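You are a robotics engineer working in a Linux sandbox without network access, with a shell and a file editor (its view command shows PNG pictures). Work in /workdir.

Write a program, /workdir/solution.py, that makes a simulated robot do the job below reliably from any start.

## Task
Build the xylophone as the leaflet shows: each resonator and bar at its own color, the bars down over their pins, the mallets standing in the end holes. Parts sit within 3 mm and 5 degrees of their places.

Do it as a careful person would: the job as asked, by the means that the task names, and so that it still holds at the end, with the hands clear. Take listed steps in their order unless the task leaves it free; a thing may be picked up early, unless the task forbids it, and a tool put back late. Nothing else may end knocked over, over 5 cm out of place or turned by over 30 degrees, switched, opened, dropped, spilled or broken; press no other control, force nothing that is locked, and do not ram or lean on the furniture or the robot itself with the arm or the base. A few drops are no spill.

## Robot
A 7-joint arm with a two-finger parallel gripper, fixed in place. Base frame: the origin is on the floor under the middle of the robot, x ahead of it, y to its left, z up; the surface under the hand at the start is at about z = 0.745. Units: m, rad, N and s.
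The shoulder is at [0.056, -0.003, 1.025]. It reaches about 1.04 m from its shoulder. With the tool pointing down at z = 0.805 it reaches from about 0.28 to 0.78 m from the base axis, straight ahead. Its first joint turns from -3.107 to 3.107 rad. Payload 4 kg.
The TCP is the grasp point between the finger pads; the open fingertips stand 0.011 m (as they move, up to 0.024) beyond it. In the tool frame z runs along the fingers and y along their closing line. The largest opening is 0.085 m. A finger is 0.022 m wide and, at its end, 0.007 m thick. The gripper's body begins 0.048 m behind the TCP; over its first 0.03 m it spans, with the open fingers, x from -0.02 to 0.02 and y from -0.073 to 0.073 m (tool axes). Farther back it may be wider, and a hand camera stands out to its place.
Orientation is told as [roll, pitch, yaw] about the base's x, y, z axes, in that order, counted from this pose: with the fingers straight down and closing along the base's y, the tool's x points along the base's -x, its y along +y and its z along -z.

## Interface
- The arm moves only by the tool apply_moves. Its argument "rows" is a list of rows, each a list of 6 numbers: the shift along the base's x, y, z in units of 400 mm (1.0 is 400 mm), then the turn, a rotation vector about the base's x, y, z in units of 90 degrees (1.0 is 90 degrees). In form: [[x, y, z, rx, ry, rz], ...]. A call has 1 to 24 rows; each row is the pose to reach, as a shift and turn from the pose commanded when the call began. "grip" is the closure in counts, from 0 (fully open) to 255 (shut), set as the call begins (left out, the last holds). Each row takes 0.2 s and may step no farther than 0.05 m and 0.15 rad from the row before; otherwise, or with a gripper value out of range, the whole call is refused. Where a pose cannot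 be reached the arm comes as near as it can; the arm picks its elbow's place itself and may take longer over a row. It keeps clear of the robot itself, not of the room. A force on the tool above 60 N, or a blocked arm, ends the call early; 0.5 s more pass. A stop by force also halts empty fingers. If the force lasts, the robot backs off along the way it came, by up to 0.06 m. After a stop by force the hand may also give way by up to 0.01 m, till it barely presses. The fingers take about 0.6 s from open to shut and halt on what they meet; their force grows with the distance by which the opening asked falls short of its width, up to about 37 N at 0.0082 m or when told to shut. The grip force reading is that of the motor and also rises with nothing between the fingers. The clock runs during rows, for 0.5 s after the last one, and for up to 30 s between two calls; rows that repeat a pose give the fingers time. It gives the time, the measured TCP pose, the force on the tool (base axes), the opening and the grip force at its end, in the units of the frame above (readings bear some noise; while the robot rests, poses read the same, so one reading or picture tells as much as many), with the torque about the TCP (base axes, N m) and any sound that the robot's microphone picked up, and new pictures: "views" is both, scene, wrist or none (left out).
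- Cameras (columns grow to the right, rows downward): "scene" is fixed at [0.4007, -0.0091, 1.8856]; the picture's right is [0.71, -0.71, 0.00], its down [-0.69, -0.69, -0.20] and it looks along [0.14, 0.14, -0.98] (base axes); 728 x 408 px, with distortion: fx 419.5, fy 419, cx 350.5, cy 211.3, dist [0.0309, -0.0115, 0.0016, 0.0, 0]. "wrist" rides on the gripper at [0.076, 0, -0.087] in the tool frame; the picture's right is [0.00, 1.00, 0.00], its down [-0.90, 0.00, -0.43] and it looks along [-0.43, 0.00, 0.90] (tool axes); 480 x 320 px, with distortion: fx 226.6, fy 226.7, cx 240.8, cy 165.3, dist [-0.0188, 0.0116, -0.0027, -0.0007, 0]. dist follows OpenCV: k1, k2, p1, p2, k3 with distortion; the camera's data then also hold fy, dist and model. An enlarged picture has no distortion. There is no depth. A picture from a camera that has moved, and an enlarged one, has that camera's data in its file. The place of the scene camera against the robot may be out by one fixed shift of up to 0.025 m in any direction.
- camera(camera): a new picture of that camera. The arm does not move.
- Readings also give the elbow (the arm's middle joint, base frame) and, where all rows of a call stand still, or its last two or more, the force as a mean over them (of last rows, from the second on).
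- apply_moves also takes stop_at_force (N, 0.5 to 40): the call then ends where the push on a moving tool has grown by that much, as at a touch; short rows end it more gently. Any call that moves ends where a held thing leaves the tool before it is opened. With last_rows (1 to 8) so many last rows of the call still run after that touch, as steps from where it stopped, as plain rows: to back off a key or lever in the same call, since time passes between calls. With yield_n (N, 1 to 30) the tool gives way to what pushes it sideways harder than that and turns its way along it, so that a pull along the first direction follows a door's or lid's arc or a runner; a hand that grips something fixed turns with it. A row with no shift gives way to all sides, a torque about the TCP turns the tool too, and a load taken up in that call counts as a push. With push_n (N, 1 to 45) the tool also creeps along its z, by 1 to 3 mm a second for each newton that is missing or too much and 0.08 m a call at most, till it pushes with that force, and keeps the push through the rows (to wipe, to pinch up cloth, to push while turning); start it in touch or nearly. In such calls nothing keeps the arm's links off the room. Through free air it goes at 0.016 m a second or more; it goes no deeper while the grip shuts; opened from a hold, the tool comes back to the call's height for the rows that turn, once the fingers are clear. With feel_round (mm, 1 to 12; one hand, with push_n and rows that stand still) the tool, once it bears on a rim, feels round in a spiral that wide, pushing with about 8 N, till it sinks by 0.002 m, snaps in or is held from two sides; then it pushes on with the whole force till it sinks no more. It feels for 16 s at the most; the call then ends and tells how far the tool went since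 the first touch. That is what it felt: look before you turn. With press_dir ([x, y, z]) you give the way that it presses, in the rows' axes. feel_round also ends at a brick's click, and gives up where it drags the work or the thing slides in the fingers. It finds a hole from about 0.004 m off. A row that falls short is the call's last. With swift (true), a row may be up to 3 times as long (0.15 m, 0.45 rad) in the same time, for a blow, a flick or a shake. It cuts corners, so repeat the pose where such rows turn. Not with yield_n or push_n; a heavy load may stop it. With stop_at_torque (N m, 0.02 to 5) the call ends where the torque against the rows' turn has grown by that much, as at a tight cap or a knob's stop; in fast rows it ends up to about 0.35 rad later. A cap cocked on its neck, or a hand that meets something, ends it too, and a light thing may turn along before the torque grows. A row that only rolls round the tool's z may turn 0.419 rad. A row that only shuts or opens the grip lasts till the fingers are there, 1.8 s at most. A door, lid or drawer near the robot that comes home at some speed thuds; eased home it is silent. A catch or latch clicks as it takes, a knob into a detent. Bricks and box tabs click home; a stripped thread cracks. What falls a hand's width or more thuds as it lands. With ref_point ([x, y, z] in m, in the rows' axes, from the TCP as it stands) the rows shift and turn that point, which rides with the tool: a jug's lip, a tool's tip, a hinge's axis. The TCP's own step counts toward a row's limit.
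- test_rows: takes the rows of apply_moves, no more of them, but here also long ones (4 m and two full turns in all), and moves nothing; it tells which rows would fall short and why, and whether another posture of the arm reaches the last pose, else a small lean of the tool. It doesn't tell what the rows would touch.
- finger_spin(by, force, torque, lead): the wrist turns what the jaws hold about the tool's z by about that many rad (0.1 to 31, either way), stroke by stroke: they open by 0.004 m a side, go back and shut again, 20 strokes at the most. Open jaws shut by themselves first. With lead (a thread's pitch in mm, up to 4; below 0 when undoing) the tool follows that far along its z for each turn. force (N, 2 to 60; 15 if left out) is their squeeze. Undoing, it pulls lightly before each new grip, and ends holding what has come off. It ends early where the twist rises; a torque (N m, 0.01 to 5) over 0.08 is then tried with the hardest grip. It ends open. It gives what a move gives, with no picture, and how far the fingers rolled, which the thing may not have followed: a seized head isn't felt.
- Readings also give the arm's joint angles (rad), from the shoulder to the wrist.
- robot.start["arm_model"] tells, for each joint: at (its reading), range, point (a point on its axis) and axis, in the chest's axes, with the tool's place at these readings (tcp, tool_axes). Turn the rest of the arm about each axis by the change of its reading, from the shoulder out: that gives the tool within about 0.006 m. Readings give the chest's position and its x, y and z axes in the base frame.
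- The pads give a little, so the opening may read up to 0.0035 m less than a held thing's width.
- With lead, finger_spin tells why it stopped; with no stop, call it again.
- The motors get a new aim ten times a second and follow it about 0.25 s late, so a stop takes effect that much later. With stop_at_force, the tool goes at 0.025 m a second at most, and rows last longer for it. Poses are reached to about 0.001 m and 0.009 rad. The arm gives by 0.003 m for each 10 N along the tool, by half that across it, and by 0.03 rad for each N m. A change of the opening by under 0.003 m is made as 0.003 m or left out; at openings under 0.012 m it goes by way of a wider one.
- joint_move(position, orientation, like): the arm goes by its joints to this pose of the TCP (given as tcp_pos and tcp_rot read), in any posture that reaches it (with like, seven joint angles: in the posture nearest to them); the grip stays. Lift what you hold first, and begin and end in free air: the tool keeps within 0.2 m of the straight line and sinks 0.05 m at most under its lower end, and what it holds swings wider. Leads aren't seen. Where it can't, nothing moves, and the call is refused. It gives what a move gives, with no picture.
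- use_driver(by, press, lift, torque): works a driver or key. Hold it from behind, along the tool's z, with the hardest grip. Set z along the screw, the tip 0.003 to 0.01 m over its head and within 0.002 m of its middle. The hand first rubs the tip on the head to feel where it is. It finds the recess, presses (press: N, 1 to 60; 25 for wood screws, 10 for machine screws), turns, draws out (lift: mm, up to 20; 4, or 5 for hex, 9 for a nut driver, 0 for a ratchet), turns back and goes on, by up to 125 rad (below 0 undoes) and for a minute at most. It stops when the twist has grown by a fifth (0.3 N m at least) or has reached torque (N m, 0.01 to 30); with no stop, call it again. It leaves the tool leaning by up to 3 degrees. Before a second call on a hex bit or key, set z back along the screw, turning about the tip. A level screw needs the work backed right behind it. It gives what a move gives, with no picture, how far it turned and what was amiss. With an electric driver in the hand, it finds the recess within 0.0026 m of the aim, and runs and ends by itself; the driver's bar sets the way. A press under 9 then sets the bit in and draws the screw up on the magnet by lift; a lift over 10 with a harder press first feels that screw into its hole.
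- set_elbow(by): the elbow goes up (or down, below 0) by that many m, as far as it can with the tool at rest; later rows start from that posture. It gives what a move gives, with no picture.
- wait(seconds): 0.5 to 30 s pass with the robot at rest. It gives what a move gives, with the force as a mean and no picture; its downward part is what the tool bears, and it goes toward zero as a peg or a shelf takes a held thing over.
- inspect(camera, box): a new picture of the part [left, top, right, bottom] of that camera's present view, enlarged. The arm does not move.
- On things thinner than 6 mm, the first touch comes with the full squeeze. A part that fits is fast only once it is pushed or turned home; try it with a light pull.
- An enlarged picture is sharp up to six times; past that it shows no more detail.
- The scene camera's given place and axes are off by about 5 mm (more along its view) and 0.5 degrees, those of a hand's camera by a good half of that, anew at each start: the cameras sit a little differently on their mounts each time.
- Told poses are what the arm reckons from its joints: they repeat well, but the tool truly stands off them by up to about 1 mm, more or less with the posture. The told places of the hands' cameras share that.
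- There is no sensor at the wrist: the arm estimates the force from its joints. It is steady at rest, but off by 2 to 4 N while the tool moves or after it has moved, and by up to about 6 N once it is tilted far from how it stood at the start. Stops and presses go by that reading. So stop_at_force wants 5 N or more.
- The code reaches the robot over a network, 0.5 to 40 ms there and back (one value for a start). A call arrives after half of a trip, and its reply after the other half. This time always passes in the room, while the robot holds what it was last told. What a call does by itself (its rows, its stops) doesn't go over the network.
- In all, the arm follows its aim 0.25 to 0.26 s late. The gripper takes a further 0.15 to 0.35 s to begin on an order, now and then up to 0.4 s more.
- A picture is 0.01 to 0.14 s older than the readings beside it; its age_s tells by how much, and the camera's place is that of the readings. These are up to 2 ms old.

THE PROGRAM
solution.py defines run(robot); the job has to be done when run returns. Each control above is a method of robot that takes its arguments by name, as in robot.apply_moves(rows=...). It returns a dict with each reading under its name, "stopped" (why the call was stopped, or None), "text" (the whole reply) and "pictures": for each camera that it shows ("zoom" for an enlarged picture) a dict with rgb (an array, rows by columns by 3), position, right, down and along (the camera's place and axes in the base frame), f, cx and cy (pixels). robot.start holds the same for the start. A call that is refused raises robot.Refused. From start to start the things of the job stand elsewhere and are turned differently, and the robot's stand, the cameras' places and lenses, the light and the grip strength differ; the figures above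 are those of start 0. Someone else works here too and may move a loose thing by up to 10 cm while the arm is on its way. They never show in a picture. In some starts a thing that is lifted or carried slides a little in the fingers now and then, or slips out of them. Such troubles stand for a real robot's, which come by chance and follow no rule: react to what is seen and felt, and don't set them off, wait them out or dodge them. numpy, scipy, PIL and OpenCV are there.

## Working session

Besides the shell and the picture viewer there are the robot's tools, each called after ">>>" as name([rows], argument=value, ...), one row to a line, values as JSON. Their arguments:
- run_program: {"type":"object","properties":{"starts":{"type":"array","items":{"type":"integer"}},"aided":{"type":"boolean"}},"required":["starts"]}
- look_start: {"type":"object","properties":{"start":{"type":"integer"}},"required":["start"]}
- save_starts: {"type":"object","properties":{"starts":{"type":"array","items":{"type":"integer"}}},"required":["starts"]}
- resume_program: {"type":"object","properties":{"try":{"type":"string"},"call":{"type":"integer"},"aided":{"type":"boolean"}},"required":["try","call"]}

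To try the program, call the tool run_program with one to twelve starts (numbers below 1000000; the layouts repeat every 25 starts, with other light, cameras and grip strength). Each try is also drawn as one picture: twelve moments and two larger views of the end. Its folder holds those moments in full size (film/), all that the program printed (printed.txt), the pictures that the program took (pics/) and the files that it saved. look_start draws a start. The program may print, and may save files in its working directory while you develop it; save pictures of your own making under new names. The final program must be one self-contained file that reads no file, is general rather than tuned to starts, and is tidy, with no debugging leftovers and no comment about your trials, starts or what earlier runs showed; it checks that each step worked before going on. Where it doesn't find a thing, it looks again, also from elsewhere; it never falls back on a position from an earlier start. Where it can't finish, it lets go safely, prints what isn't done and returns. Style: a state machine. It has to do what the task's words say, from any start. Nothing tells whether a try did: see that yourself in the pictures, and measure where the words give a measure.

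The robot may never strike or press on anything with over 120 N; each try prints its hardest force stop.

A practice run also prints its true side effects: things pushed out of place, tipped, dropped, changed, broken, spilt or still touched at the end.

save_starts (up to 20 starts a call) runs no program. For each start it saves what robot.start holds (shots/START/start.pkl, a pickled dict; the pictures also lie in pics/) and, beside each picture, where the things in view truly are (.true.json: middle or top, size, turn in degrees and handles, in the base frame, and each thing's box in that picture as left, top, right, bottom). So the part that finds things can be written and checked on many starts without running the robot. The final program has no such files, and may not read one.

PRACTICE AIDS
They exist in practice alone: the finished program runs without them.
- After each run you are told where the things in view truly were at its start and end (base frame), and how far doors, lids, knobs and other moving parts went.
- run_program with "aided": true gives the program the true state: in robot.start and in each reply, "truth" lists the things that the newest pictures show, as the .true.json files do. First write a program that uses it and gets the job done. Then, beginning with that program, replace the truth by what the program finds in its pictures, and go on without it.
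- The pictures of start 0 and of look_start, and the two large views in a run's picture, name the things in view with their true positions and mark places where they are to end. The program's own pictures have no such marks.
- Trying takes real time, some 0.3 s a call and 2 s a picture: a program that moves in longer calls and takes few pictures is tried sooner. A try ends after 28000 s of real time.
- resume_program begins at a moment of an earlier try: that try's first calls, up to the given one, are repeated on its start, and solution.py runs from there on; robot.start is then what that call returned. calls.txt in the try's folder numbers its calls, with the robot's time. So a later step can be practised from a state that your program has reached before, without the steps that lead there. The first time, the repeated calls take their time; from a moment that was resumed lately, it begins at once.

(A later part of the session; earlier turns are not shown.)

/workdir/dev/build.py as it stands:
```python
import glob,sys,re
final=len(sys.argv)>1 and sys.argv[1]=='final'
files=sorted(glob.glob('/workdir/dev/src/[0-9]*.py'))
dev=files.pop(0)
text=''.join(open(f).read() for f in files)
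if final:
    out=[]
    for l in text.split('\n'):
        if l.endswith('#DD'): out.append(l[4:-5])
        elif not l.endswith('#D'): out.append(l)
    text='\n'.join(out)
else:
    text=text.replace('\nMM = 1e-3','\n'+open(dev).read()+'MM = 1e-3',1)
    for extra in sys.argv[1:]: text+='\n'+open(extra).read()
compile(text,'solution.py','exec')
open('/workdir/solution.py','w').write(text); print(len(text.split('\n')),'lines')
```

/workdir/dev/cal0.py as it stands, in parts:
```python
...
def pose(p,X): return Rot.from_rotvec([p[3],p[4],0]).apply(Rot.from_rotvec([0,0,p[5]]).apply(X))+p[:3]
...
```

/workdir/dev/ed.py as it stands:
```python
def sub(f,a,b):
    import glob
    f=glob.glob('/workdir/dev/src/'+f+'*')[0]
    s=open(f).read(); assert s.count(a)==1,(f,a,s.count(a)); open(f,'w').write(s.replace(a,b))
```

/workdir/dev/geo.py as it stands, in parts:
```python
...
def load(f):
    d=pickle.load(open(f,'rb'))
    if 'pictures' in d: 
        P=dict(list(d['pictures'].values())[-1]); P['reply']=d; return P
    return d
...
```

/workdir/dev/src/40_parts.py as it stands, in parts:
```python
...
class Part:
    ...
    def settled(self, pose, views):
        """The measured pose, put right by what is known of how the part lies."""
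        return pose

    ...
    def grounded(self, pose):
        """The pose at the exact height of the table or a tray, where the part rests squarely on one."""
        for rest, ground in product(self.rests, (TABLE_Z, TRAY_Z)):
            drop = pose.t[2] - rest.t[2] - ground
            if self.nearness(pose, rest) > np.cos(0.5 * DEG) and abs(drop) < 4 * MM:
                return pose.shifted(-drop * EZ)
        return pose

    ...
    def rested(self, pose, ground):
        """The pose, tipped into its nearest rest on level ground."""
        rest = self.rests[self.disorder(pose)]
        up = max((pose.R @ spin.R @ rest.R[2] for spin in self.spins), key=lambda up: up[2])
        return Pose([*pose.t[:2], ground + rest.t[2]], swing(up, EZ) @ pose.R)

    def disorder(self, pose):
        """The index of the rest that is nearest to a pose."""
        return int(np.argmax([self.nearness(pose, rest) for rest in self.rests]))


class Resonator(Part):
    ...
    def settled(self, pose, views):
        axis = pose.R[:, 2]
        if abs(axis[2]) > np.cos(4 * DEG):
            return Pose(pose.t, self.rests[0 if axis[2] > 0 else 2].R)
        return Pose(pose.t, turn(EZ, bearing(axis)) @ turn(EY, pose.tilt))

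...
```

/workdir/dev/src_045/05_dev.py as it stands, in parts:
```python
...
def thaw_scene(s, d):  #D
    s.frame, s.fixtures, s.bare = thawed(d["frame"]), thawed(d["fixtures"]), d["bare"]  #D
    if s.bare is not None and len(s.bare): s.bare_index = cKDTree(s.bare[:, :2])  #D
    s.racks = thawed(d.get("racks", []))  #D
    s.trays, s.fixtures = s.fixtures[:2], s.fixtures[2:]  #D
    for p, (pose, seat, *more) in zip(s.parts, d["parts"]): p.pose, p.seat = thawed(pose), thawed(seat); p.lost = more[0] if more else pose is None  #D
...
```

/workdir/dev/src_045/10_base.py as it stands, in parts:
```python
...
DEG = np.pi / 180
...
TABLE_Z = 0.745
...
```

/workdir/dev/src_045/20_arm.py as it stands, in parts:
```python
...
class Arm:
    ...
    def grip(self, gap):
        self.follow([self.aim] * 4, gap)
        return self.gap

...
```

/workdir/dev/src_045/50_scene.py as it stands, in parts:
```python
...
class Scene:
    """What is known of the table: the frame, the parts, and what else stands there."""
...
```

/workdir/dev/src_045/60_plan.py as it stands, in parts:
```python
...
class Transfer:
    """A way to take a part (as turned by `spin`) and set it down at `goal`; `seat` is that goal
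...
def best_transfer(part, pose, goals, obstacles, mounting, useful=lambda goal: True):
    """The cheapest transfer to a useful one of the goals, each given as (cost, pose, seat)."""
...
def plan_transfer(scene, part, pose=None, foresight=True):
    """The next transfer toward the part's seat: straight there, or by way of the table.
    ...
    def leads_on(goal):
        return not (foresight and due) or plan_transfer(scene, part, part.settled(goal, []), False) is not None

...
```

```bash
cd /workdir/dev && Q=1 python3 - <<'EOF'
from lib import *
import time
for r in ['045_start224','044_start199']+[os.path.basename(d) for d in sorted(glob.glob('/workdir/runs/04[0-3]_start1[247][49]')) if int(d.split('start')[1])%25==24]:
    sn=pickle.load(open(f'/workdir/runs/{r}/dev.pkl','rb'))['snaps']
    for k,d in sn.items():
        if k=='start' or d['state']!='LOCATE' or d['part'] not in (8,9): continue
        s=Scene(); thaw_scene(s,d); p=s.parts[d['part']]
        if p.pose.tilt<1: continue
        p.pose=p.grounded(p.rested(p.pose,TABLE_Z))
        out=[]
        for step in range(4):
            t0=time.time(); t=plan_transfer(s,p)
            if not t: out.append('NONE'); break
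            out.append('c%.1f x%.0f %s %s (%.1fs)'%(t.cost,t.grip.pose.t[0]*1e3,'seat' if t.seat else (t.goal.t[:2]*1e3).round(), round(t.goal.tilt/DEG),time.time()-t0))
            if t.seat: break
            p.pose=p.settled(t.goal,[])
        print(r,k,' | '.join(out))
EOF
```

```text
045_start224 190 c9.1 x-40 [425.  62.] 90 (2.3s) | c20.4 x-80 [ 815. -209.] 0 (0.6s) | c3.6 x82 seat 0 (0.0s)
045_start224 216 c9.1 x-40 [425.  62.] 90 (1.9s) | c20.3 x-80 [ 815. -209.] 0 (0.6s) | c3.6 x82 seat 0 (0.0s)
045_start224 239 c9.1 x-40 [425.  62.] 90 (1.9s) | c20.3 x-80 [ 815. -209.] 0 (0.6s) | c3.6 x82 seat 0 (0.0s)
045_start224 255 c8.0 x0 [425.  62.] 90 (2.5s) | c20.3 x-80 [ 815. -209.] 0 (0.6s) | c3.6 x82 seat 0 (0.0s)
045_start224 280 c20.0 x-80 [ 815. -209.] 0 (0.6s) | c3.6 x82 seat 0 (0.0s)
044_start199 189 c9.1 x-40 [424.  61.] 90 (1.8s) | c19.7 x-80 [ 762. -226.] 0 (0.6s) | c3.2 x76 seat 0 (0.0s)
044_start199 205 c8.6 x0 [424.  61.] 0 (0.5s) | c1.7 x76 seat 0 (0.0s)
044_start199 217 c8.6 x0 [424.  61.] 0 (0.5s) | c1.7 x76 seat 0 (0.0s)
044_start199 229 c8.6 x0 [424.  61.] 0 (0.5s) | c1.7 x76 seat 0 (0.0s)
044_start199 241 c8.6 x0 [424.  61.] 0 (0.5s) | c1.7 x76 seat 0 (0.0s)
```

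```bash
cd /workdir/runs/044_start199 && awk '/#205 LOCATE/{f=1} /#26[0-9]/{if(f)exit} f' log.txt | grep -v "line\|elbow\|frame" | cut -c1-150 | head -60
```

```text
383 #205 LOCATE pin rail
  aside 0.86 128 <0.4 2.7 -0.8 y-1.0 t9.4>
386 #207 MAKE_ROOM pin rail
386 #207 DRAG pin rail
  drag <356.4 87.7 787.5 y30.0 t180.0> [-18.8, -6.8, 0.0]
  touched [0.3, -0.5, -2.9] [1.1, -0.9, 0.5]
  wiped [-16.1, -5.8, -2.9] [3.9, 2.2, 10.3]
398 #211 SEARCH pin rail
  search pin rail 0.96 377 0.96 <348.1 80.9 754.3 y82.7 t94.9>
405 #217 CHOOSE pin rail
405 #217 LOCATE pin rail
  aside 0.84 128 <-0.2 3.4 0.4 y-0.7 t4.5>
412 #219 MAKE_ROOM pin rail
412 #219 DRAG pin rail
  drag <340.5 82.7 789.1 y30.0 t180.0> [-18.8, -6.8, 0.0]
  touched [0.1, 0.1, -4.5] [0.3, 0.1, 0.1]
  wiped [-16.7, -5.9, -4.5] [2.7, 1.7, 10.5]
425 #223 SEARCH pin rail
  search pin rail 0.92 384 0.92 <332.5 75.3 754.1 y82.1 t94.1>
433 #229 CHOOSE pin rail
433 #229 LOCATE pin rail
  aside 0.86 128 <-0.4 1.7 -0.4 y-0.7 t5.3>
437 #231 MAKE_ROOM pin rail
437 #231 DRAG pin rail
  drag <320.4 74.5 790.7 y30.0 t165.0> [-17.3, -10.0, 0.0]
  touched [-0.6, -0.4, -4.1] [0.1, -0.6, 0.8]
  wiped [-17.0, -9.4, -4.1] [0.2, 0.9, 9.2]
449 #235 SEARCH pin rail
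  search pin rail 0.93 384 0.93 <315.8 66.2 754.2 y82.5 t92.2>
457 #241 CHOOSE pin rail
457 #241 LOCATE pin rail
  aside 0.88 128 <-0.2 2.1 -0.1 y-1.2 t9.6>
  plan 13.00 <-120.0 17.6 20.7 y-90.0 t110.0> <365.3 85.8 753.0 y85.5 t90.0> tool <323.8 -53.7 820.7 y-7.9 t150.4> -7.53
  above 0.80 0.72 100 <-1.0 -0.6 1.3 y1.3 t9.5> <316.5 65.7 753.4 y82.6 t90.0>
  plan 8.40 <0.0 17.6 20.7 y-90.0 t110.0> <423.5 61.2 761.0 y55.5 t0.0> tool <337.1 63.1 821.0 y-7.4 t160.0> -7.39
  above 0.81 0.79 158 <0.5 -0.4 0.2 y-0.1 t0.1> <316.7 66.2 753.0 y82.6 t90.1>
468 #247 PICK pin rail
  gripped 43.90 40.50 [-0.2, 0.2, 0.4] [-1.4, -1.2, 1.7]
474 #250 SET_DOWN pin rail
  path 61 room -20.17 top 0.90
  held 0.73 89 [1.1, -0.6, -0.1] [-0.6, -1.0, 0.6]
  set down <0.4 0.0 2.0 y-0.7 t0.0> [-1.2, 1.5, 2.0]
499 #258 LOCATE pin rail
  aside 0.96 142 <-0.7 -1.3 -1.9 y-0.2 t2.1>
  plan 1.15 <76.0 0.0 10.0 y0.0 t180.0> seat tool <468.0 122.8 823.0 y54.7 t180.0> 54.66
  above 0.92 0.92 101 <0.3 -1.1 -2.0 y0.0 t0.0> <425.2 60.4 761.0 y54.7 t0.0>
```

```bash
cd /workdir/dev && cat > plantest.py <<'EOF'
from lib import *
import time,sys
for r in sorted(glob.glob('/workdir/runs/04[2-5]_start*')):
    try: sn=pickle.load(open(r+'/dev.pkl','rb'))['snaps']
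    except Exception: continue
    for k,d in sn.items():
        if k=='start' or d['state']!='LOCATE' or d['part'] is None: continue
        s=Scene(); thaw_scene(s,d); p=s.parts[d['part']]
        if p.pose is None or p.disorder(p.pose)==0 and not isinstance(p,Mallet) or isinstance(p,Mallet) and p.pose.tilt<.5: continue
        if isinstance(p,Rail): p.pose=p.grounded(p.rested(p.pose,TABLE_Z))
        out=[]
        for step in range(4):
            t0=time.time(); t=plan_transfer(s,p)
            if not t: out.append('NONE (%.0fs)'%(time.time()-t0)); break
            out.append('c%.0f %s (%.0fs)'%(t.cost,'seat' if t.seat else str((t.goal.t[:2]*1e3).round())+'t%d'%round(t.goal.tilt/DEG),time.time()-t0))
            if t.seat: break
            p.pose=p.settled(t.goal,[])
        print(os.path.basename(r),k,p.name[:9],' | '.join(out),flush=True)
EOF
Q=1 python3 plantest.py > /tmp/plan_old.txt 2>&1
Q=1 python3 - <<'EOF'
from ed import sub
sub('60', '''def best_transfer(part, pose, goals, obstacles, mounting, useful=lambda goal: True):
    """The cheapest transfer to a useful one of the goals, each given as (cost, pose, seat)."""
    best = None
    least = min((cost for cost, _, _ in goals), default=np.inf)
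    for grip in part.all_grips:
        if best and grip.cost + least >= best.cost:
            break''', '''def best_transfer(part, pose, goals, obstacles, mounting, onward=lambda goal: 0.0):
    """The cheapest transfer to one of the goals, each given as (cost, pose, seat).

    `onward` gives the added cost of going on from a goal.
    """
    best, lowest = None, np.inf
    least = min((cost for cost, _, _ in goals), default=np.inf)
    for grip in part.all_grips:
        if grip.cost + least >= lowest:
            break''')
sub('60', '''            if cost >= (best.cost if best else np.inf):
                break''', '''            if cost >= lowest:
                break''')
sub('60', '''                if cost < (best.cost if best else np.inf) and useful(goal):
                    best = Transfer(grip, spin, goal, seat, cost)
''', '''                if cost < lowest and cost + onward(goal) < lowest:
                    best, lowest = Transfer(grip, spin, goal, seat, cost), cost + onward(goal)
''')
sub('60', '''    def leads_on(goal):
        return not (foresight and due) or plan_transfer(scene, part, part.settled(goal, []), False) is not None
''', '''    def onward(goal):
        if not (foresight and due):
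            return 0.0
        following = plan_transfer(scene, part, part.settled(goal, []), False)
        return max(following.cost - EASY_COST, 0) if following else np.inf
''')
sub('60', "obstacles, False, leads_on)", "obstacles, False, onward)")
sub('60', '''# ================================================================ planning
@dataclass''', '''# ================================================================ planning
EASY_COST = 11


@dataclass''')
EOF
Q=1 python3 plantest.py > /tmp/plan_new.txt 2>&1; wc -l /tmp/plan_*.txt; diff <(sed 's/ ([0-9]*s)//g' /tmp/plan_old.txt) <(sed 's/ ([0-9]*s)//g' /tmp/plan_new.txt) | grep -c '^>' ; paste -d'\n' /tmp/plan_old.txt /tmp/plan_new.txt | awk 'NR%2{a=$0;next}{b=$0; x=a;y=b; gsub(/ \([0-9]*s\)/,"",x); gsub(/ \([0-9]*s\)/,"",y); if(x!=y || b ~ /\([0-9][0-9]+s\)/){print a; print b}}' | cut -c1-150 | head -50
```

```text
  21 /tmp/plan_new.txt
  21 /tmp/plan_old.txt
  42 total
5
044_start199 189 pin rail c9 [424.  61.]t90 (2s) | c20 [ 762. -226.]t0 (1s) | c3 seat (0s)
044_start199 189 pin rail c11 [365.  86.]t90 (4s) | c9 [424.  61.]t0 (0s) | c2 seat (0s)
045_start224 190 pin rail c9 [425.  62.]t90 (2s) | c20 [ 815. -209.]t0 (1s) | c4 seat (0s)
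045_start224 190 pin rail c11 [365.  76.]t90 (4s) | c9 [425.  62.]t0 (1s) | c2 seat (0s)
045_start224 216 pin rail c9 [425.  62.]t90 (2s) | c20 [ 815. -209.]t0 (1s) | c4 seat (0s)
045_start224 216 pin rail c11 [365.  76.]t90 (4s) | c9 [425.  62.]t0 (0s) | c2 seat (0s)
045_start224 239 pin rail c9 [425.  62.]t90 (2s) | c20 [ 815. -209.]t0 (1s) | c4 seat (0s)
045_start224 239 pin rail c11 [365.  76.]t90 (4s) | c9 [425.  62.]t0 (1s) | c2 seat (0s)
045_start224 255 pin rail c8 [425.  62.]t90 (3s) | c20 [ 815. -209.]t0 (1s) | c4 seat (0s)
045_start224 255 pin rail c9 [365.  76.]t90 (5s) | c9 [425.  62.]t0 (1s) | c2 seat (0s)
```

```bash
cd /workdir/dev && python3 build.py && rm -rf src_046 && cp -r src src_046
```

```text
2391 lines
```

>>> run_program(starts=[249,200,201,202,203,205,206,208,209,212,215,216])

```text
start 249: the program ran to its end; ended at 748 s after 410 calls; force stops 0; side effects: none; picture: runs/046_start249/film.png
truly, at the start (base frame, m): xylophone frame middle [0.603, 0.047, 0.793], turned -94.0 degrees; red resonator middle [0.487, -0.259, 0.795], turned -91.0 degrees; red xylophone bar middle [0.478, 0.401, 0.761], turned 2.0 degrees; orange resonator middle [0.43, -0.202, 0.791], turned -91.0 degrees; orange xylophone bar middle [0.604, 0.397, 0.761], turned 2.0 degrees; yellow resonator middle [0.545, -0.26, 0.787], turned -91.0 degrees; yellow xylophone bar middle [0.352, 0.389, 0.761], turned 2.0 degrees; green resonator middle [0.372, -0.2, 0.785], turned -91.0 degrees; green xylophone bar middle [0.562, 0.404, 0.761], turned 2.0 degrees; teal resonator middle [0.429, -0.258, 0.781], turned -91.0 degrees; teal xylophone bar middle [0.436, 0.392, 0.761], turned 2.0 degrees; blue resonator middle [0.546, -0.204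, 0.778], turned -91.0 degrees; blue xylophone bar middle [0.646, 0.407, 0.761], turned 2.0 degrees; purple resonator middle [0.384, -0.367, 0.776], turned -91.0 degrees; purple xylophone bar middle [0.52, 0.394, 0.761], turned 2.0 degrees; pink resonator middle [0.488, -0.203, 0.774], turned -91.0 degrees
truly, at the end (base frame, m): xylophone frame middle [0.603, 0.047, 0.793], turned -94.0 degrees; red resonator middle [0.615, 0.187, 0.801], turned -36.0 degrees; red xylophone bar middle [0.614, 0.188, 0.853], turned -94.0 degrees; orange resonator middle [0.611, 0.147, 0.805], turned -6.0 degrees; orange xylophone bar middle [0.611, 0.147, 0.853], turned -94.0 degrees; yellow resonator middle [0.608, 0.108, 0.809], turned 10.0 degrees; yellow xylophone bar middle [0.608, 0.107, 0.853], turned -94.0 degrees; green resonator middle [0.605, 0.067, 0.811], turned -6.0 degrees; green xylophone bar middle [0.605, 0.067, 0.853], turned -94.0 degrees; teal resonator middle [0.602, 0.028, 0.815], turned -6.0 degrees; teal xylophone bar middle [0.601, 0.028, 0.853], turned -94.0 degrees; blue resonator middle [0.599, -0.012, 0.818], turned -81.0 degrees; blue xylophone bar middle [0.599, -0.012, 0.853], turned -94.0 degrees; purple resonator middle [0.596, -0.053, 0.82], turned -110.0 degrees; purple xylophone bar middle [0.596, -0.052, 0.853], turned -94.0 degrees; pink resonator middle [0.593, -0.092, 0.821], turned -6.0 degrees
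The xylophone is built.

start 200: the program ran to its end; ended at 865 s after 470 calls; force stops 0; side effects: none; picture: runs/046_start200/film.png
truly, at the start (base frame, m): xylophone frame middle [0.61, 0.06, 0.793], turned -83.0 degrees; red resonator middle [0.536, -0.263, 0.795], turned -90.0 degrees; red xylophone bar middle [0.537, 0.398, 0.761], turned -1.0 degrees; orange resonator middle [0.478, -0.207, 0.791], turned -90.0 degrees; orange xylophone bar middle [0.663, 0.389, 0.761], turned -1.0 degrees; yellow resonator middle [0.594, -0.263, 0.787], turned -90.0 degrees; yellow xylophone bar middle [0.411, 0.392, 0.761], turned -1.0 degrees; green resonator middle [0.42, -0.207, 0.785], turned -90.0 degrees; green xylophone bar middle [0.621, 0.397, 0.761], turned -1.0 degrees; teal resonator middle [0.478, -0.263, 0.781], turned -90.0 degrees; teal xylophone bar middle [0.495, 0.391, 0.761], turned -1.0 degrees; blue resonator middle [0.594, -0.207, 0.778], turned -90.0 degrees; blue xylophone bar middle [0.733, 0.448, 0.759], turned -172.0 degrees; purple resonator middle [0.42, -0.263, 0.776], turned -90.0 degrees; purple xylophone bar middle [0.579, 0.39, 0.761], turned -1.0 degrees; pink resonator middle [0.536, -0.207, 0.774], turned -90.0 degrees
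truly, at the end (base frame, m): xylophone frame middle [0.61, 0.06, 0.793], turned -83.0 degrees; red resonator middle [0.593, 0.198, 0.801], turned -38.0 degrees; red xylophone bar middle [0.594, 0.198, 0.853], turned -83.0 degrees; orange xylophone bar middle [0.598, 0.158, 0.853], turned -83.0 degrees; yellow resonator middle [0.602, 0.118, 0.809], turned 22.0 degrees; yellow xylophone bar middle [0.603, 0.119, 0.853], turned -83.0 degrees; green resonator middle [0.606, 0.079, 0.811], turned 7.0 degrees; green xylophone bar middle [0.608, 0.08, 0.853], turned -83.0 degrees; teal resonator middle [0.612, 0.04, 0.815], turned -113.0 degrees; teal xylophone bar middle [0.612, 0.039, 0.853], turned -83.0 degrees; blue resonator middle [0.617, -0.001, 0.818], turned 172.0 degrees; blue xylophone bar middle [0.617, 0.0, 0.853], turned -84.0 degrees; purple resonator middle [0.622, -0.04, 0.82], turned -113.0 degrees; purple xylophone bar middle [0.622, -0.04, 0.853], turned -83.0 degrees; pink resonator middle [0.627, -0.08, 0.821], turned -113.0 degrees; pink xylophone bar middle [0.626, -0.08, 0.853], turned -83.0 degrees
The xylophone is built.

start 201: the program ran to its end; ended at 650 s after 378 calls; force stops 0; side effects: none; picture: runs/046_start201/film.png
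truly, at the start (base frame, m): xylophone frame middle [0.604, 0.008, 0.793], turned -87.0 degrees; red resonator middle [0.486, -0.313, 0.795], turned -90.0 degrees; red xylophone bar middle [0.475, 0.353, 0.761], turned -3.0 degrees; orange resonator middle [0.424, -0.202, 0.781], turned -92.0 degrees; orange xylophone bar middle [0.6, 0.339, 0.761], turned -3.0 degrees; yellow resonator middle [0.544, -0.313, 0.787], turned -90.0 degrees; yellow xylophone bar middle [0.349, 0.35, 0.761], turned -3.0 degrees; green resonator middle [0.37, -0.257, 0.785], turned -90.0 degrees; green xylophone bar middle [0.559, 0.349, 0.761], turned -3.0 degrees; teal resonator middle [0.428, -0.313, 0.781], turned -90.0 degrees; teal xylophone bar middle [0.432, 0.346, 0.761], turned -3.0 degrees; blue resonator middle [0.544, -0.257, 0.778], turned -90.0 degrees; blue xylophone bar middle [0.643, 0.345, 0.761], turned -3.0 degrees; purple resonator middle [0.37, -0.313, 0.776], turned -90.0 degrees; purple xylophone bar middle [0.516, 0.343, 0.761], turned -3.0 degrees; pink resonator middle [0.477, -0.202, 0.764], turned -173.0 degrees
truly, at the end (base frame, m): xylophone frame middle [0.604, 0.008, 0.793], turned -87.0 degrees; red xylophone bar middle [0.597, 0.148, 0.853], turned -87.0 degrees; orange xylophone bar middle [0.598, 0.108, 0.853], turned -87.0 degrees; yellow resonator middle [0.601, 0.069, 0.809], turned 19.0 degrees; yellow xylophone bar middle [0.601, 0.068, 0.853], turned -87.0 degrees; green resonator middle [0.603, 0.028, 0.811], turned -102.0 degrees; green xylophone bar middle [0.602, 0.029, 0.853], turned -87.0 degrees; teal resonator middle [0.605, -0.011, 0.815], turned -101.0 degrees; teal xylophone bar middle [0.605, -0.012, 0.853], turned -87.0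 degrees; blue resonator middle [0.607, -0.052, 0.818], turned 168.0 degrees; blue xylophone bar middle [0.607, -0.052, 0.853], turned -87.0 degrees; purple resonator middle [0.609, -0.093, 0.82], turned -102.0 degrees; purple xylophone bar middle [0.61, -0.091, 0.853], turned -87.0 degrees; pink resonator middle [0.611, -0.132, 0.821], turned 160.0 degrees; pink xylophone bar middle [0.612, -0.131, 0.853], turned -87.0 degrees; pin rail middle [0.561, 0.006, 0.848], turned -87.0 degrees
The xylophone is built.

start 202: the program ran to its end; ended at 714 s after 418 calls; force stops 0; side effects: none; picture: runs/046_start202/film.png
truly, at the start (base frame, m): xylophone frame middle [0.601, 0.0, 0.793], turned -86.0 degrees; red resonator middle [0.536, -0.313, 0.795], turned -90.0 degrees; red xylophone bar middle [0.539, 0.347, 0.761], turned -3.0 degrees; orange resonator middle [0.478, -0.257, 0.791], turned -90.0 degrees; orange xylophone bar middle [0.664, 0.332, 0.761], turned -3.0 degrees; yellow resonator middle [0.594, -0.313, 0.787], turned -90.0 degrees; yellow xylophone bar middle [0.412, 0.345, 0.761], turned -3.0 degrees; green resonator middle [0.42, -0.257, 0.785], turned -90.0 degrees; green xylophone bar middle [0.622, 0.342, 0.761], turned -3.0 degrees; teal resonator middle [0.478, -0.313, 0.781], turned -90.0 degrees; teal xylophone bar middle [0.496, 0.341, 0.761], turned -3.0 degrees; blue resonator middle [0.594, -0.257, 0.778], turned -90.0 degrees; blue xylophone bar middle [0.737, 0.248, 0.757], turned 171.0 degrees; purple resonator middle [0.42, -0.313, 0.776], turned -90.0 degrees; purple xylophone bar middle [0.58, 0.337, 0.761], turned -3.0 degrees; pink resonator middle [0.536, -0.257, 0.774], turned -90.0 degrees
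truly, at the end (base frame, m): xylophone frame middle [0.601, 0.0, 0.793], turned -86.0 degrees; red xylophone bar middle [0.591, 0.139, 0.853], turned -86.0 degrees; orange xylophone bar middle [0.594, 0.1, 0.853], turned -86.0 degrees; yellow resonator middle [0.597, 0.059, 0.809], turned 19.0 degrees; yellow xylophone bar middle [0.597, 0.06, 0.853], turned -86.0 degrees; green resonator middle [0.599, 0.02, 0.811], turned -116.0 degrees; green xylophone bar middle [0.6, 0.019, 0.853], turned -86.0 degrees; teal resonator middle [0.603, -0.021, 0.815], turned -116.0 degrees; teal xylophone bar middle [0.602, -0.021, 0.853], turned -86.0 degrees; blue resonator middle [0.605, -0.06, 0.818], turned 169.0 degrees; blue xylophone bar middle [0.606, -0.06, 0.853], turned -86.0 degrees; purple resonator middle [0.608, -0.1, 0.82], turned -101.0 degrees; purple xylophone bar middle [0.609, -0.1, 0.853], turned -86.0 degrees; pink resonator middle [0.611, -0.14, 0.821], turned -116.0 degrees; pink xylophone bar middle [0.612, -0.14, 0.853], turned -86.0 degrees; pin rail middle [0.644, 0.003, 0.848], turned -86.0 degrees
The xylophone is built.

start 203: the program ran to its end; ended at 783 s after 445 calls; force stops 0; side effects: none; picture: runs/046_start203/film.png
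truly, at the start (base frame, m): xylophone frame middle [0.575, 0.0, 0.793], turned -90.0 degrees; red resonator middle [0.486, -0.313, 0.795], turned -90.0 degrees; red xylophone bar middle [0.489, 0.331, 0.761], turned 1.0 degrees; orange resonator middle [0.465, -0.199, 0.781], turned -37.0 degrees; orange xylophone bar middle [0.615, 0.326, 0.761], turned 1.0 degrees; yellow resonator middle [0.586, -0.317, 0.787], turned -95.0 degrees; yellow xylophone bar middle [0.339, 0.247, 0.76], turned -14.0 degrees; green resonator middle [0.37, -0.257, 0.785], turned -90.0 degrees; green xylophone bar middle [0.573, 0.333, 0.761], turned 1.0 degrees; teal resonator middle [0.428, -0.313, 0.781], turned -90.0 degrees; teal xylophone bar middle [0.447, 0.323, 0.761], turned 1.0 degrees; blue resonator middle [0.544, -0.257, 0.778], turned -90.0 degrees; blue xylophone bar middle [0.677, 0.267, 0.761], turned 3.0 degrees; purple resonator middle [0.37, -0.313, 0.776], turned -90.0 degrees; purple xylophone bar middle [0.531, 0.324, 0.761], turned 1.0 degrees; pink resonator middle [0.486, -0.257, 0.774], turned -90.0 degrees
truly, at the end (base frame, m): xylophone frame middle [0.575, 0.0, 0.793], turned -90.0 degrees; red xylophone bar middle [0.576, 0.14, 0.853], turned -91.0 degrees; orange xylophone bar middle [0.575, 0.1, 0.853], turned -91.0 degrees; yellow resonator middle [0.575, 0.061, 0.809], turned 130.0 degrees; yellow xylophone bar middle [0.575, 0.06, 0.853], turned -91.0 degrees; green resonator middle [0.575, 0.02, 0.811], turned 15.0 degrees; green xylophone bar middle [0.576, 0.019, 0.853], turned -91.0 degrees; teal resonator middle [0.574, -0.021, 0.815], turned -104.0 degrees; teal xylophone bar middle [0.575, -0.02, 0.853], turned -90.0 degrees; blue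 resonator middle [0.575, -0.06, 0.818], turned 164.0 degrees; blue xylophone bar middle [0.576, -0.061, 0.853], turned -91.0 degrees; purple resonator middle [0.575, -0.101, 0.82], turned -105.0 degrees; purple xylophone bar middle [0.576, -0.1, 0.853], turned -91.0 degrees; pink resonator middle [0.575, -0.141, 0.821], turned -150.0 degrees; pink xylophone bar middle [0.576, -0.14, 0.853], turned -90.0 degrees; pin rail middle [0.533, 0.0, 0.848], turned 90.0 degrees
The xylophone is built.

start 205: the program ran to its end; ended at 1067 s after 590 calls; force stops 0; side effects: none; picture: runs/046_start205/film.png
truly, at the start (base frame, m): xylophone frame middle [0.564, -0.002, 0.793], turned -85.0 degrees; red resonator middle [0.486, -0.313, 0.795], turned -90.0 degrees; red xylophone bar middle [0.494, 0.332, 0.761], turned 1.0 degrees; orange resonator middle [0.428, -0.257, 0.791], turned -90.0 degrees; orange xylophone bar middle [0.621, 0.327, 0.761], turned 1.0 degrees; yellow resonator middle [0.544, -0.313, 0.787], turned -90.0 degrees; yellow xylophone bar middle [0.36, 0.337, 0.761], turned -175.0 degrees; green resonator middle [0.37, -0.257, 0.785], turned -90.0 degrees; green xylophone bar middle [0.578, 0.334, 0.761], turned 1.0 degrees; teal resonator middle [0.428, -0.313, 0.781], turned -90.0 degrees; teal xylophone bar middle [0.453, 0.323, 0.761], turned 1.0 degrees; blue resonator middle [0.544, -0.257, 0.778], turned -90.0 degrees; blue xylophone bar middle [0.662, 0.336, 0.761], turned 1.0 degrees; purple resonator middle [0.37, -0.313, 0.776], turned -90.0 degrees; purple xylophone bar middle [0.537, 0.325, 0.761], turned 1.0 degrees; pink resonator middle [0.486, -0.257, 0.774], turned -90.0 degrees
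truly, at the end (base frame, m): xylophone frame middle [0.564, -0.002, 0.793], turned -85.0 degrees; red resonator middle [0.551, 0.137, 0.801], turned -40.0 degrees; red xylophone bar middle [0.553, 0.137, 0.853], turned -85.0 degrees; orange resonator middle [0.555, 0.097, 0.805], turned 5.0 degrees; orange xylophone bar middle [0.556, 0.097, 0.853], turned -86.0 degrees; yellow resonator middle [0.559, 0.058, 0.809], turned 23.0 degrees; yellow xylophone bar middle [0.559, 0.057, 0.853], turned -85.0 degrees; green resonator middle [0.562, 0.017, 0.811], turned -100.0 degrees; green xylophone bar middle [0.563, 0.017, 0.853], turned -85.0 degrees; teal resonator middle [0.566, -0.023, 0.815], turned -90.0 degrees; teal xylophone bar middle [0.566, -0.023, 0.853], turned -86.0 degrees; blue resonator middle [0.57, -0.062, 0.818], turned 170.0 degrees; blue xylophone bar middle [0.57, -0.062, 0.853], turned -85.0 degrees; purple resonator middle [0.572, -0.103, 0.82], turned -99.0 degrees; purple xylophone bar middle [0.573, -0.102, 0.853], turned -86.0 degrees; pink resonator middle [0.577, -0.142, 0.821], turned 5.0 degrees
The xylophone is built.

start 206: the program ran to its end; ended at 707 s after 406 calls; force stops 0; side effects: none; picture: runs/046_start206/film.png
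truly, at the start (base frame, m): xylophone frame middle [0.606, 0.041, 0.793], turned -93.0 degrees; red resonator middle [0.488, -0.283, 0.795], turned -91.0 degrees; red xylophone bar middle [0.49, 0.382, 0.761], turned -4.0 degrees; orange resonator middle [0.458, -0.15, 0.781], turned -67.0 degrees; orange xylophone bar middle [0.615, 0.365, 0.761], turned -4.0 degrees; yellow resonator middle [0.546, -0.284, 0.787], turned -91.0 degrees; yellow xylophone bar middle [0.364, 0.384, 0.761], turned -4.0 degrees; green resonator middle [0.369, -0.151, 0.759], turned -165.0 degrees; green xylophone bar middle [0.574, 0.376, 0.761], turned -4.0 degrees; teal resonator middle [0.43, -0.282, 0.781], turned -91.0 degrees; teal xylophone bar middle [0.448, 0.377, 0.761], turned -4.0 degrees; blue resonator middle [0.547, -0.228, 0.778], turned -91.0 degrees; blue xylophone bar middle [0.658, 0.37, 0.761], turned -4.0 degrees; purple resonator middle [0.372, -0.281, 0.776], turned -91.0 degrees; purple xylophone bar middle [0.531, 0.371, 0.761], turned -4.0 degrees; pink resonator middle [0.489, -0.227, 0.774], turned -91.0 degrees
truly, at the end (base frame, m): xylophone frame middle [0.606, 0.041, 0.793], turned -93.0 degrees; red xylophone bar middle [0.615, 0.18, 0.853], turned -93.0 degrees; orange xylophone bar middle [0.612, 0.141, 0.853], turned -93.0 degrees; yellow resonator middle [0.609, 0.101, 0.809], turned 15.0 degrees; yellow xylophone bar middle [0.609, 0.1, 0.853], turned -93.0 degrees; green resonator middle [0.607, 0.061, 0.811], turned -40.0 degrees; green xylophone bar middle [0.608, 0.061, 0.853], turned -93.0 degrees; teal resonator middle [0.605, 0.02, 0.815], turned -4.0 degrees; teal xylophone bar middle [0.605, 0.02, 0.853], turned -93.0 degrees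; blue resonator middle [0.603, -0.018, 0.818], turned -80.0 degrees; blue xylophone bar middle [0.604, -0.02, 0.853], turned -93.0 degrees; purple resonator middle [0.601, -0.059, 0.82], turned -99.0 degrees; purple xylophone bar middle [0.601, -0.059, 0.853], turned -93.0 degrees; pink resonator middle [0.599, -0.1, 0.821], turned -128.0 degrees; pink xylophone bar middle [0.6, -0.099, 0.853], turned -93.0 degrees; pin rail middle [0.564, 0.043, 0.848], turned 87.0 degrees
The xylophone is built.

start 208: the program ran to its end; ended at 786 s after 452 calls; force stops 0; side effects: none; picture: runs/046_start208/film.png
truly, at the start (base frame, m): xylophone frame middle [0.56, -0.049, 0.793], turned -82.0 degrees; red resonator middle [0.486, -0.363, 0.795], turned -90.0 degrees; red xylophone bar middle [0.487, 0.302, 0.761], turned 4.0 degrees; orange resonator middle [0.399, -0.252, 0.781], turned 139.0 degrees; orange xylophone bar middle [0.614, 0.303, 0.761], turned 4.0 degrees; yellow resonator middle [0.544, -0.363, 0.787], turned -90.0 degrees; yellow xylophone bar middle [0.362, 0.285, 0.761], turned 4.0 degrees; green resonator middle [0.37, -0.307, 0.785], turned -90.0 degrees; green xylophone bar middle [0.571, 0.308, 0.761], turned 4.0 degrees; teal resonator middle [0.428, -0.363, 0.781], turned -90.0 degrees; teal xylophone bar middle [0.446, 0.291, 0.761], turned 4.0 degrees; blue resonator middle [0.544, -0.307, 0.778], turned -90.0 degrees; blue xylophone bar middle [0.687, 0.255, 0.759], turned -5.0 degrees; purple resonator middle [0.37, -0.363, 0.776], turned -90.0 degrees; purple xylophone bar middle [0.53, 0.297, 0.761], turned 4.0 degrees; pink resonator middle [0.486, -0.307, 0.774], turned -90.0 degrees
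truly, at the end (base frame, m): xylophone frame middle [0.56, -0.049, 0.793], turned -82.0 degrees; red resonator middle [0.541, 0.09, 0.801], turned -23.0 degrees; red xylophone bar middle [0.542, 0.088, 0.853], turned -83.0 degrees; orange resonator middle [0.546, 0.05, 0.805], turned 117.0 degrees; orange xylophone bar middle [0.547, 0.049, 0.853], turned -82.0 degrees; yellow resonator middle [0.552, 0.01, 0.809], turned -97.0 degrees; yellow xylophone bar middle [0.552, 0.009, 0.853], turned -82.0 degrees; green resonator middle [0.557, -0.03, 0.811], turned -97.0 degrees; green xylophone bar middle [0.557, -0.03, 0.853], turned -82.0 degrees; teal resonator middle [0.563, -0.069, 0.815], turned -97.0 degrees; teal xylophone bar middle [0.563, -0.07, 0.853], turned -82.0 degrees; blue resonator middle [0.568, -0.108, 0.818], turned 172.0 degrees; blue xylophone bar middle [0.568, -0.109, 0.853], turned -82.0 degrees; purple resonator middle [0.572, -0.149, 0.82], turned -97.0 degrees; purple xylophone bar middle [0.573, -0.149, 0.853], turned -82.0 degrees; pink resonator middle [0.579, -0.188, 0.821], turned -112.0 degrees
The xylophone is built.

start 209: the program ran to its end; ended at 713 s after 407 calls; force stops 0; side effects: none; picture: runs/046_start209/film.png
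truly, at the start (base frame, m): xylophone frame middle [0.631, -0.156, 0.793], turned -88.0 degrees; red resonator middle [0.536, -0.463, 0.795], turned -90.0 degrees; red xylophone bar middle [0.527, 0.179, 0.761], turned -1.0 degrees; orange resonator middle [0.494, -0.356, 0.781], turned 76.0 degrees; orange xylophone bar middle [0.653, 0.169, 0.761], turned -1.0 degrees; yellow resonator middle [0.594, -0.463, 0.787], turned -90.0 degrees; yellow xylophone bar middle [0.401, 0.173, 0.761], turned -1.0 degrees; green resonator middle [0.42, -0.407, 0.785], turned -90.0 degrees; green xylophone bar middle [0.611, 0.178, 0.761], turned -1.0 degrees; teal resonator middle [0.478, -0.463, 0.781], turned -90.0 degrees; teal xylophone bar middle [0.485, 0.171, 0.761], turned -1.0 degrees; blue resonator middle [0.594, -0.407, 0.778], turned -90.0 degrees; blue xylophone bar middle [0.695, 0.176, 0.761], turned -1.0 degrees; purple resonator middle [0.42, -0.463, 0.776], turned -90.0 degrees; purple xylophone bar middle [0.569, 0.17, 0.761], turned -1.0 degrees; pink resonator middle [0.536, -0.407, 0.774], turned -90.0 degrees
truly, at the end (base frame, m): xylophone frame middle [0.631, -0.156, 0.793], turned -88.0 degrees; red resonator middle [0.627, -0.016, 0.801], turned -43.0 degrees; red xylophone bar middle [0.628, -0.016, 0.853], turned -88.0 degrees; orange resonator middle [0.628, -0.057, 0.805], turned 63.0 degrees; orange xylophone bar middle [0.628, -0.056, 0.853], turned -88.0 degrees; yellow resonator middle [0.63, -0.096, 0.809], turned -102.0 degrees; yellow xylophone bar middle [0.629, -0.096, 0.853], turned -88.0 degrees; green resonator middle [0.63, -0.137, 0.811], turned -103.0 degrees; green xylophone bar middle [0.631, -0.137, 0.853], turned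 -88.0 degrees; teal resonator middle [0.631, -0.176, 0.815], turned -103.0 degrees; teal xylophone bar middle [0.632, -0.176, 0.853], turned -88.0 degrees; blue resonator middle [0.633, -0.215, 0.818], turned 168.0 degrees; blue xylophone bar middle [0.633, -0.216, 0.853], turned -88.0 degrees; purple resonator middle [0.634, -0.257, 0.82], turned -103.0 degrees; purple xylophone bar middle [0.634, -0.256, 0.853], turned -88.0 degrees; pink resonator middle [0.635, -0.296, 0.821], turned -148.0 degrees
The xylophone is built.

start 212: the program ran to its end; ended at 765 s after 433 calls; force stops 0; side effects: none; picture: runs/046_start212/film.png
truly, at the start (base frame, m): xylophone frame middle [0.367, -0.435, 0.793], turned -135.0 degrees; red resonator middle [0.087, -0.607, 0.795], turned -134.0 degrees; red xylophone bar middle [0.555, -0.124, 0.761], turned -44.0 degrees; orange resonator middle [0.124, -0.46, 0.759], turned 140.0 degrees; orange xylophone bar middle [0.64, -0.217, 0.761], turned -44.0 degrees; yellow resonator middle [0.129, -0.647, 0.787], turned -134.0 degrees; yellow xylophone bar middle [0.459, -0.043, 0.761], turned -44.0 degrees; green resonator middle [0.044, -0.486, 0.785], turned -134.0 degrees; green xylophone bar middle [0.616, -0.183, 0.761], turned -44.0 degrees; teal resonator middle [0.046, -0.566, 0.781], turned -134.0 degrees; teal xylophone bar middle [0.519, -0.101, 0.761], turned -44.0 degrees; blue resonator middle [0.168, -0.607, 0.778], turned -134.0 degrees; blue xylophone bar middle [0.676, -0.241, 0.761], turned -44.0 degrees; purple resonator middle [0.005, -0.526, 0.776], turned -134.0 degrees; purple xylophone bar middle [0.58, -0.159, 0.761], turned -44.0 degrees; pink resonator middle [0.127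, -0.567, 0.774], turned -134.0 degrees
truly, at the end (base frame, m): xylophone frame middle [0.367, -0.435, 0.793], turned -135.0 degrees; red xylophone bar middle [0.466, -0.337, 0.853], turned -135.0 degrees; orange xylophone bar middle [0.438, -0.365, 0.853], turned -135.0 degrees; yellow resonator middle [0.41, -0.393, 0.809], turned -120.0 degrees; yellow xylophone bar middle [0.41, -0.393, 0.853], turned -135.0 degrees; green resonator middle [0.382, -0.421, 0.811], turned -149.0 degrees; green xylophone bar middle [0.382, -0.422, 0.853], turned -135.0 degrees; teal resonator middle [0.353, -0.45, 0.815], turned -134.0 degrees; teal xylophone bar middle [0.353, -0.45, 0.853], turned -135.0 degrees; blue resonator middle [0.326, -0.478, 0.818], turned -73.0 degrees; blue xylophone bar middle [0.326, -0.478, 0.853], turned -134.0 degrees; purple resonator middle [0.297, -0.507, 0.82], turned -149.0 degrees; purple xylophone bar middle [0.297, -0.506, 0.853], turned -135.0 degrees; pink resonator middle [0.269, -0.535, 0.821], turned -149.0 degrees; pink xylophone bar middle [0.268, -0.534, 0.853], turned -135.0 degrees; pin rail middle [0.397, -0.465, 0.848], turned 45.0 degrees
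The xylophone is built.

start 215: the program ran to its end; ended at 711 s after 398 calls; force stops 0; side effects: none; picture: runs/046_start215/film.png
truly, at the start (base frame, m): xylophone frame middle [0.379, -0.434, 0.793], turned -135.0 degrees; red resonator middle [0.087, -0.6, 0.795], turned -135.0 degrees; red xylophone bar middle [0.553, -0.135, 0.761], turned -43.0 degrees; orange resonator middle [0.151, -0.503, 0.781], turned -50.0 degrees; orange xylophone bar middle [0.639, -0.228, 0.761], turned -43.0 degrees; yellow resonator middle [0.128, -0.641, 0.787], turned -135.0 degrees; yellow xylophone bar middle [0.456, -0.054, 0.761], turned -43.0 degrees; green resonator middle [0.045, -0.479, 0.785], turned -135.0 degrees; green xylophone bar middle [0.614, -0.193, 0.761], turned -43.0 degrees; teal resonator middle [0.046, -0.559, 0.781], turned -135.0 degrees; teal xylophone bar middle [0.517, -0.112, 0.761], turned -43.0 degrees; blue resonator middle [0.168, -0.602, 0.778], turned -135.0 degrees; blue xylophone bar middle [0.675, -0.251, 0.761], turned -43.0 degrees; purple resonator middle [0.005, -0.518, 0.776], turned -135.0 degrees; purple xylophone bar middle [0.578, -0.17, 0.761], turned -43.0 degrees; pink resonator middle [0.127, -0.561, 0.774], turned -135.0 degrees
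truly, at the end (base frame, m): xylophone frame middle [0.379, -0.434, 0.793], turned -135.0 degrees; red xylophone bar middle [0.478, -0.335, 0.853], turned -135.0 degrees; orange xylophone bar middle [0.45, -0.364, 0.853], turned -135.0 degrees; yellow resonator middle [0.422, -0.392, 0.809], turned -127.0 degrees; yellow xylophone bar middle [0.422, -0.392, 0.853], turned -136.0 degrees; green resonator middle [0.394, -0.42, 0.811], turned -135.0 degrees; green xylophone bar middle [0.394, -0.421, 0.853], turned -135.0 degrees; teal resonator middle [0.365, -0.448, 0.815], turned -135.0 degrees; teal xylophone bar middle [0.365, -0.448, 0.853], turned -135.0 degrees; blue resonator middle [0.337, -0.477, 0.818], turned -60.0 degrees; blue xylophone bar middle [0.338, -0.477, 0.853], turned -135.0 degrees; purple resonator middle [0.309, -0.505, 0.82], turned -135.0 degrees; purple xylophone bar middle [0.309, -0.505, 0.853], turned -135.0 degrees; pink resonator middle [0.281, -0.533, 0.821], turned -149.0 degrees; pink xylophone bar middle [0.281, -0.533, 0.853], turned -135.0 degrees; pin rail middle [0.409, -0.464, 0.848], turned 45.0 degrees
The xylophone is built.

start 216: the program ran to its end; ended at 947 s after 534 calls; force stops 0; side effects: none; picture: runs/046_start216/film.png
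truly, at the start (base frame, m): xylophone frame middle [0.592, -0.009, 0.793], turned -87.0 degrees; red resonator middle [0.486, -0.313, 0.795], turned -90.0 degrees; red xylophone bar middle [0.478, 0.333, 0.761], turned 2.0 degrees; orange resonator middle [0.39, -0.206, 0.781], turned 66.0 degrees; orange xylophone bar middle [0.604, 0.331, 0.761], turned 2.0 degrees; yellow resonator middle [0.544, -0.313, 0.787], turned -90.0 degrees; yellow xylophone bar middle [0.352, 0.32, 0.761], turned 2.0 degrees; green resonator middle [0.37, -0.257, 0.785], turned -90.0 degrees; green xylophone bar middle [0.562, 0.337, 0.761], turned 2.0 degrees; teal resonator middle [0.428, -0.313, 0.781], turned -90.0 degrees; teal xylophone bar middle [0.436, 0.323, 0.761], turned 2.0 degrees; blue resonator middle [0.544, -0.257, 0.778], turned -90.0 degrees; blue xylophone bar middle [0.646, 0.34, 0.761], turned 2.0 degrees; purple resonator middle [0.37, -0.313, 0.776], turned -90.0 degrees; purple xylophone bar middle [0.52, 0.327, 0.761], turned 2.0 degrees; pink resonator middle [0.486, -0.257, 0.774], turned -90.0 degrees
truly, at the end (base frame, m): xylophone frame middle [0.592, -0.009, 0.793], turned -87.0 degrees; red xylophone bar middle [0.587, 0.13, 0.853], turned -87.0 degrees; orange xylophone bar middle [0.588, 0.091, 0.853], turned -87.0 degrees; yellow resonator middle [0.59, 0.051, 0.809], turned 18.0 degrees; yellow xylophone bar middle [0.59, 0.051, 0.853], turned -87.0 degrees; green resonator middle [0.592, 0.012, 0.811], turned -102.0 degrees; green xylophone bar middle [0.592, 0.011, 0.853], turned -87.0 degrees; teal resonator middle [0.594, -0.029, 0.815], turned -102.0 degrees; teal xylophone bar middle [0.594, -0.03, 0.853], turned -87.0 degrees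; blue resonator middle [0.596, -0.068, 0.818], turned 117.0 degrees; blue xylophone bar middle [0.596, -0.069, 0.853], turned -87.0 degrees; purple resonator middle [0.597, -0.109, 0.82], turned -101.0 degrees; purple xylophone bar middle [0.598, -0.11, 0.853], turned -87.0 degrees; pink resonator middle [0.6, -0.149, 0.821], turned 3.0 degrees; pink xylophone bar middle [0.6, -0.149, 0.853], turned -87.0 degrees; pin rail middle [0.551, -0.011, 0.848], turned -87.0 degrees
The xylophone is built.
```

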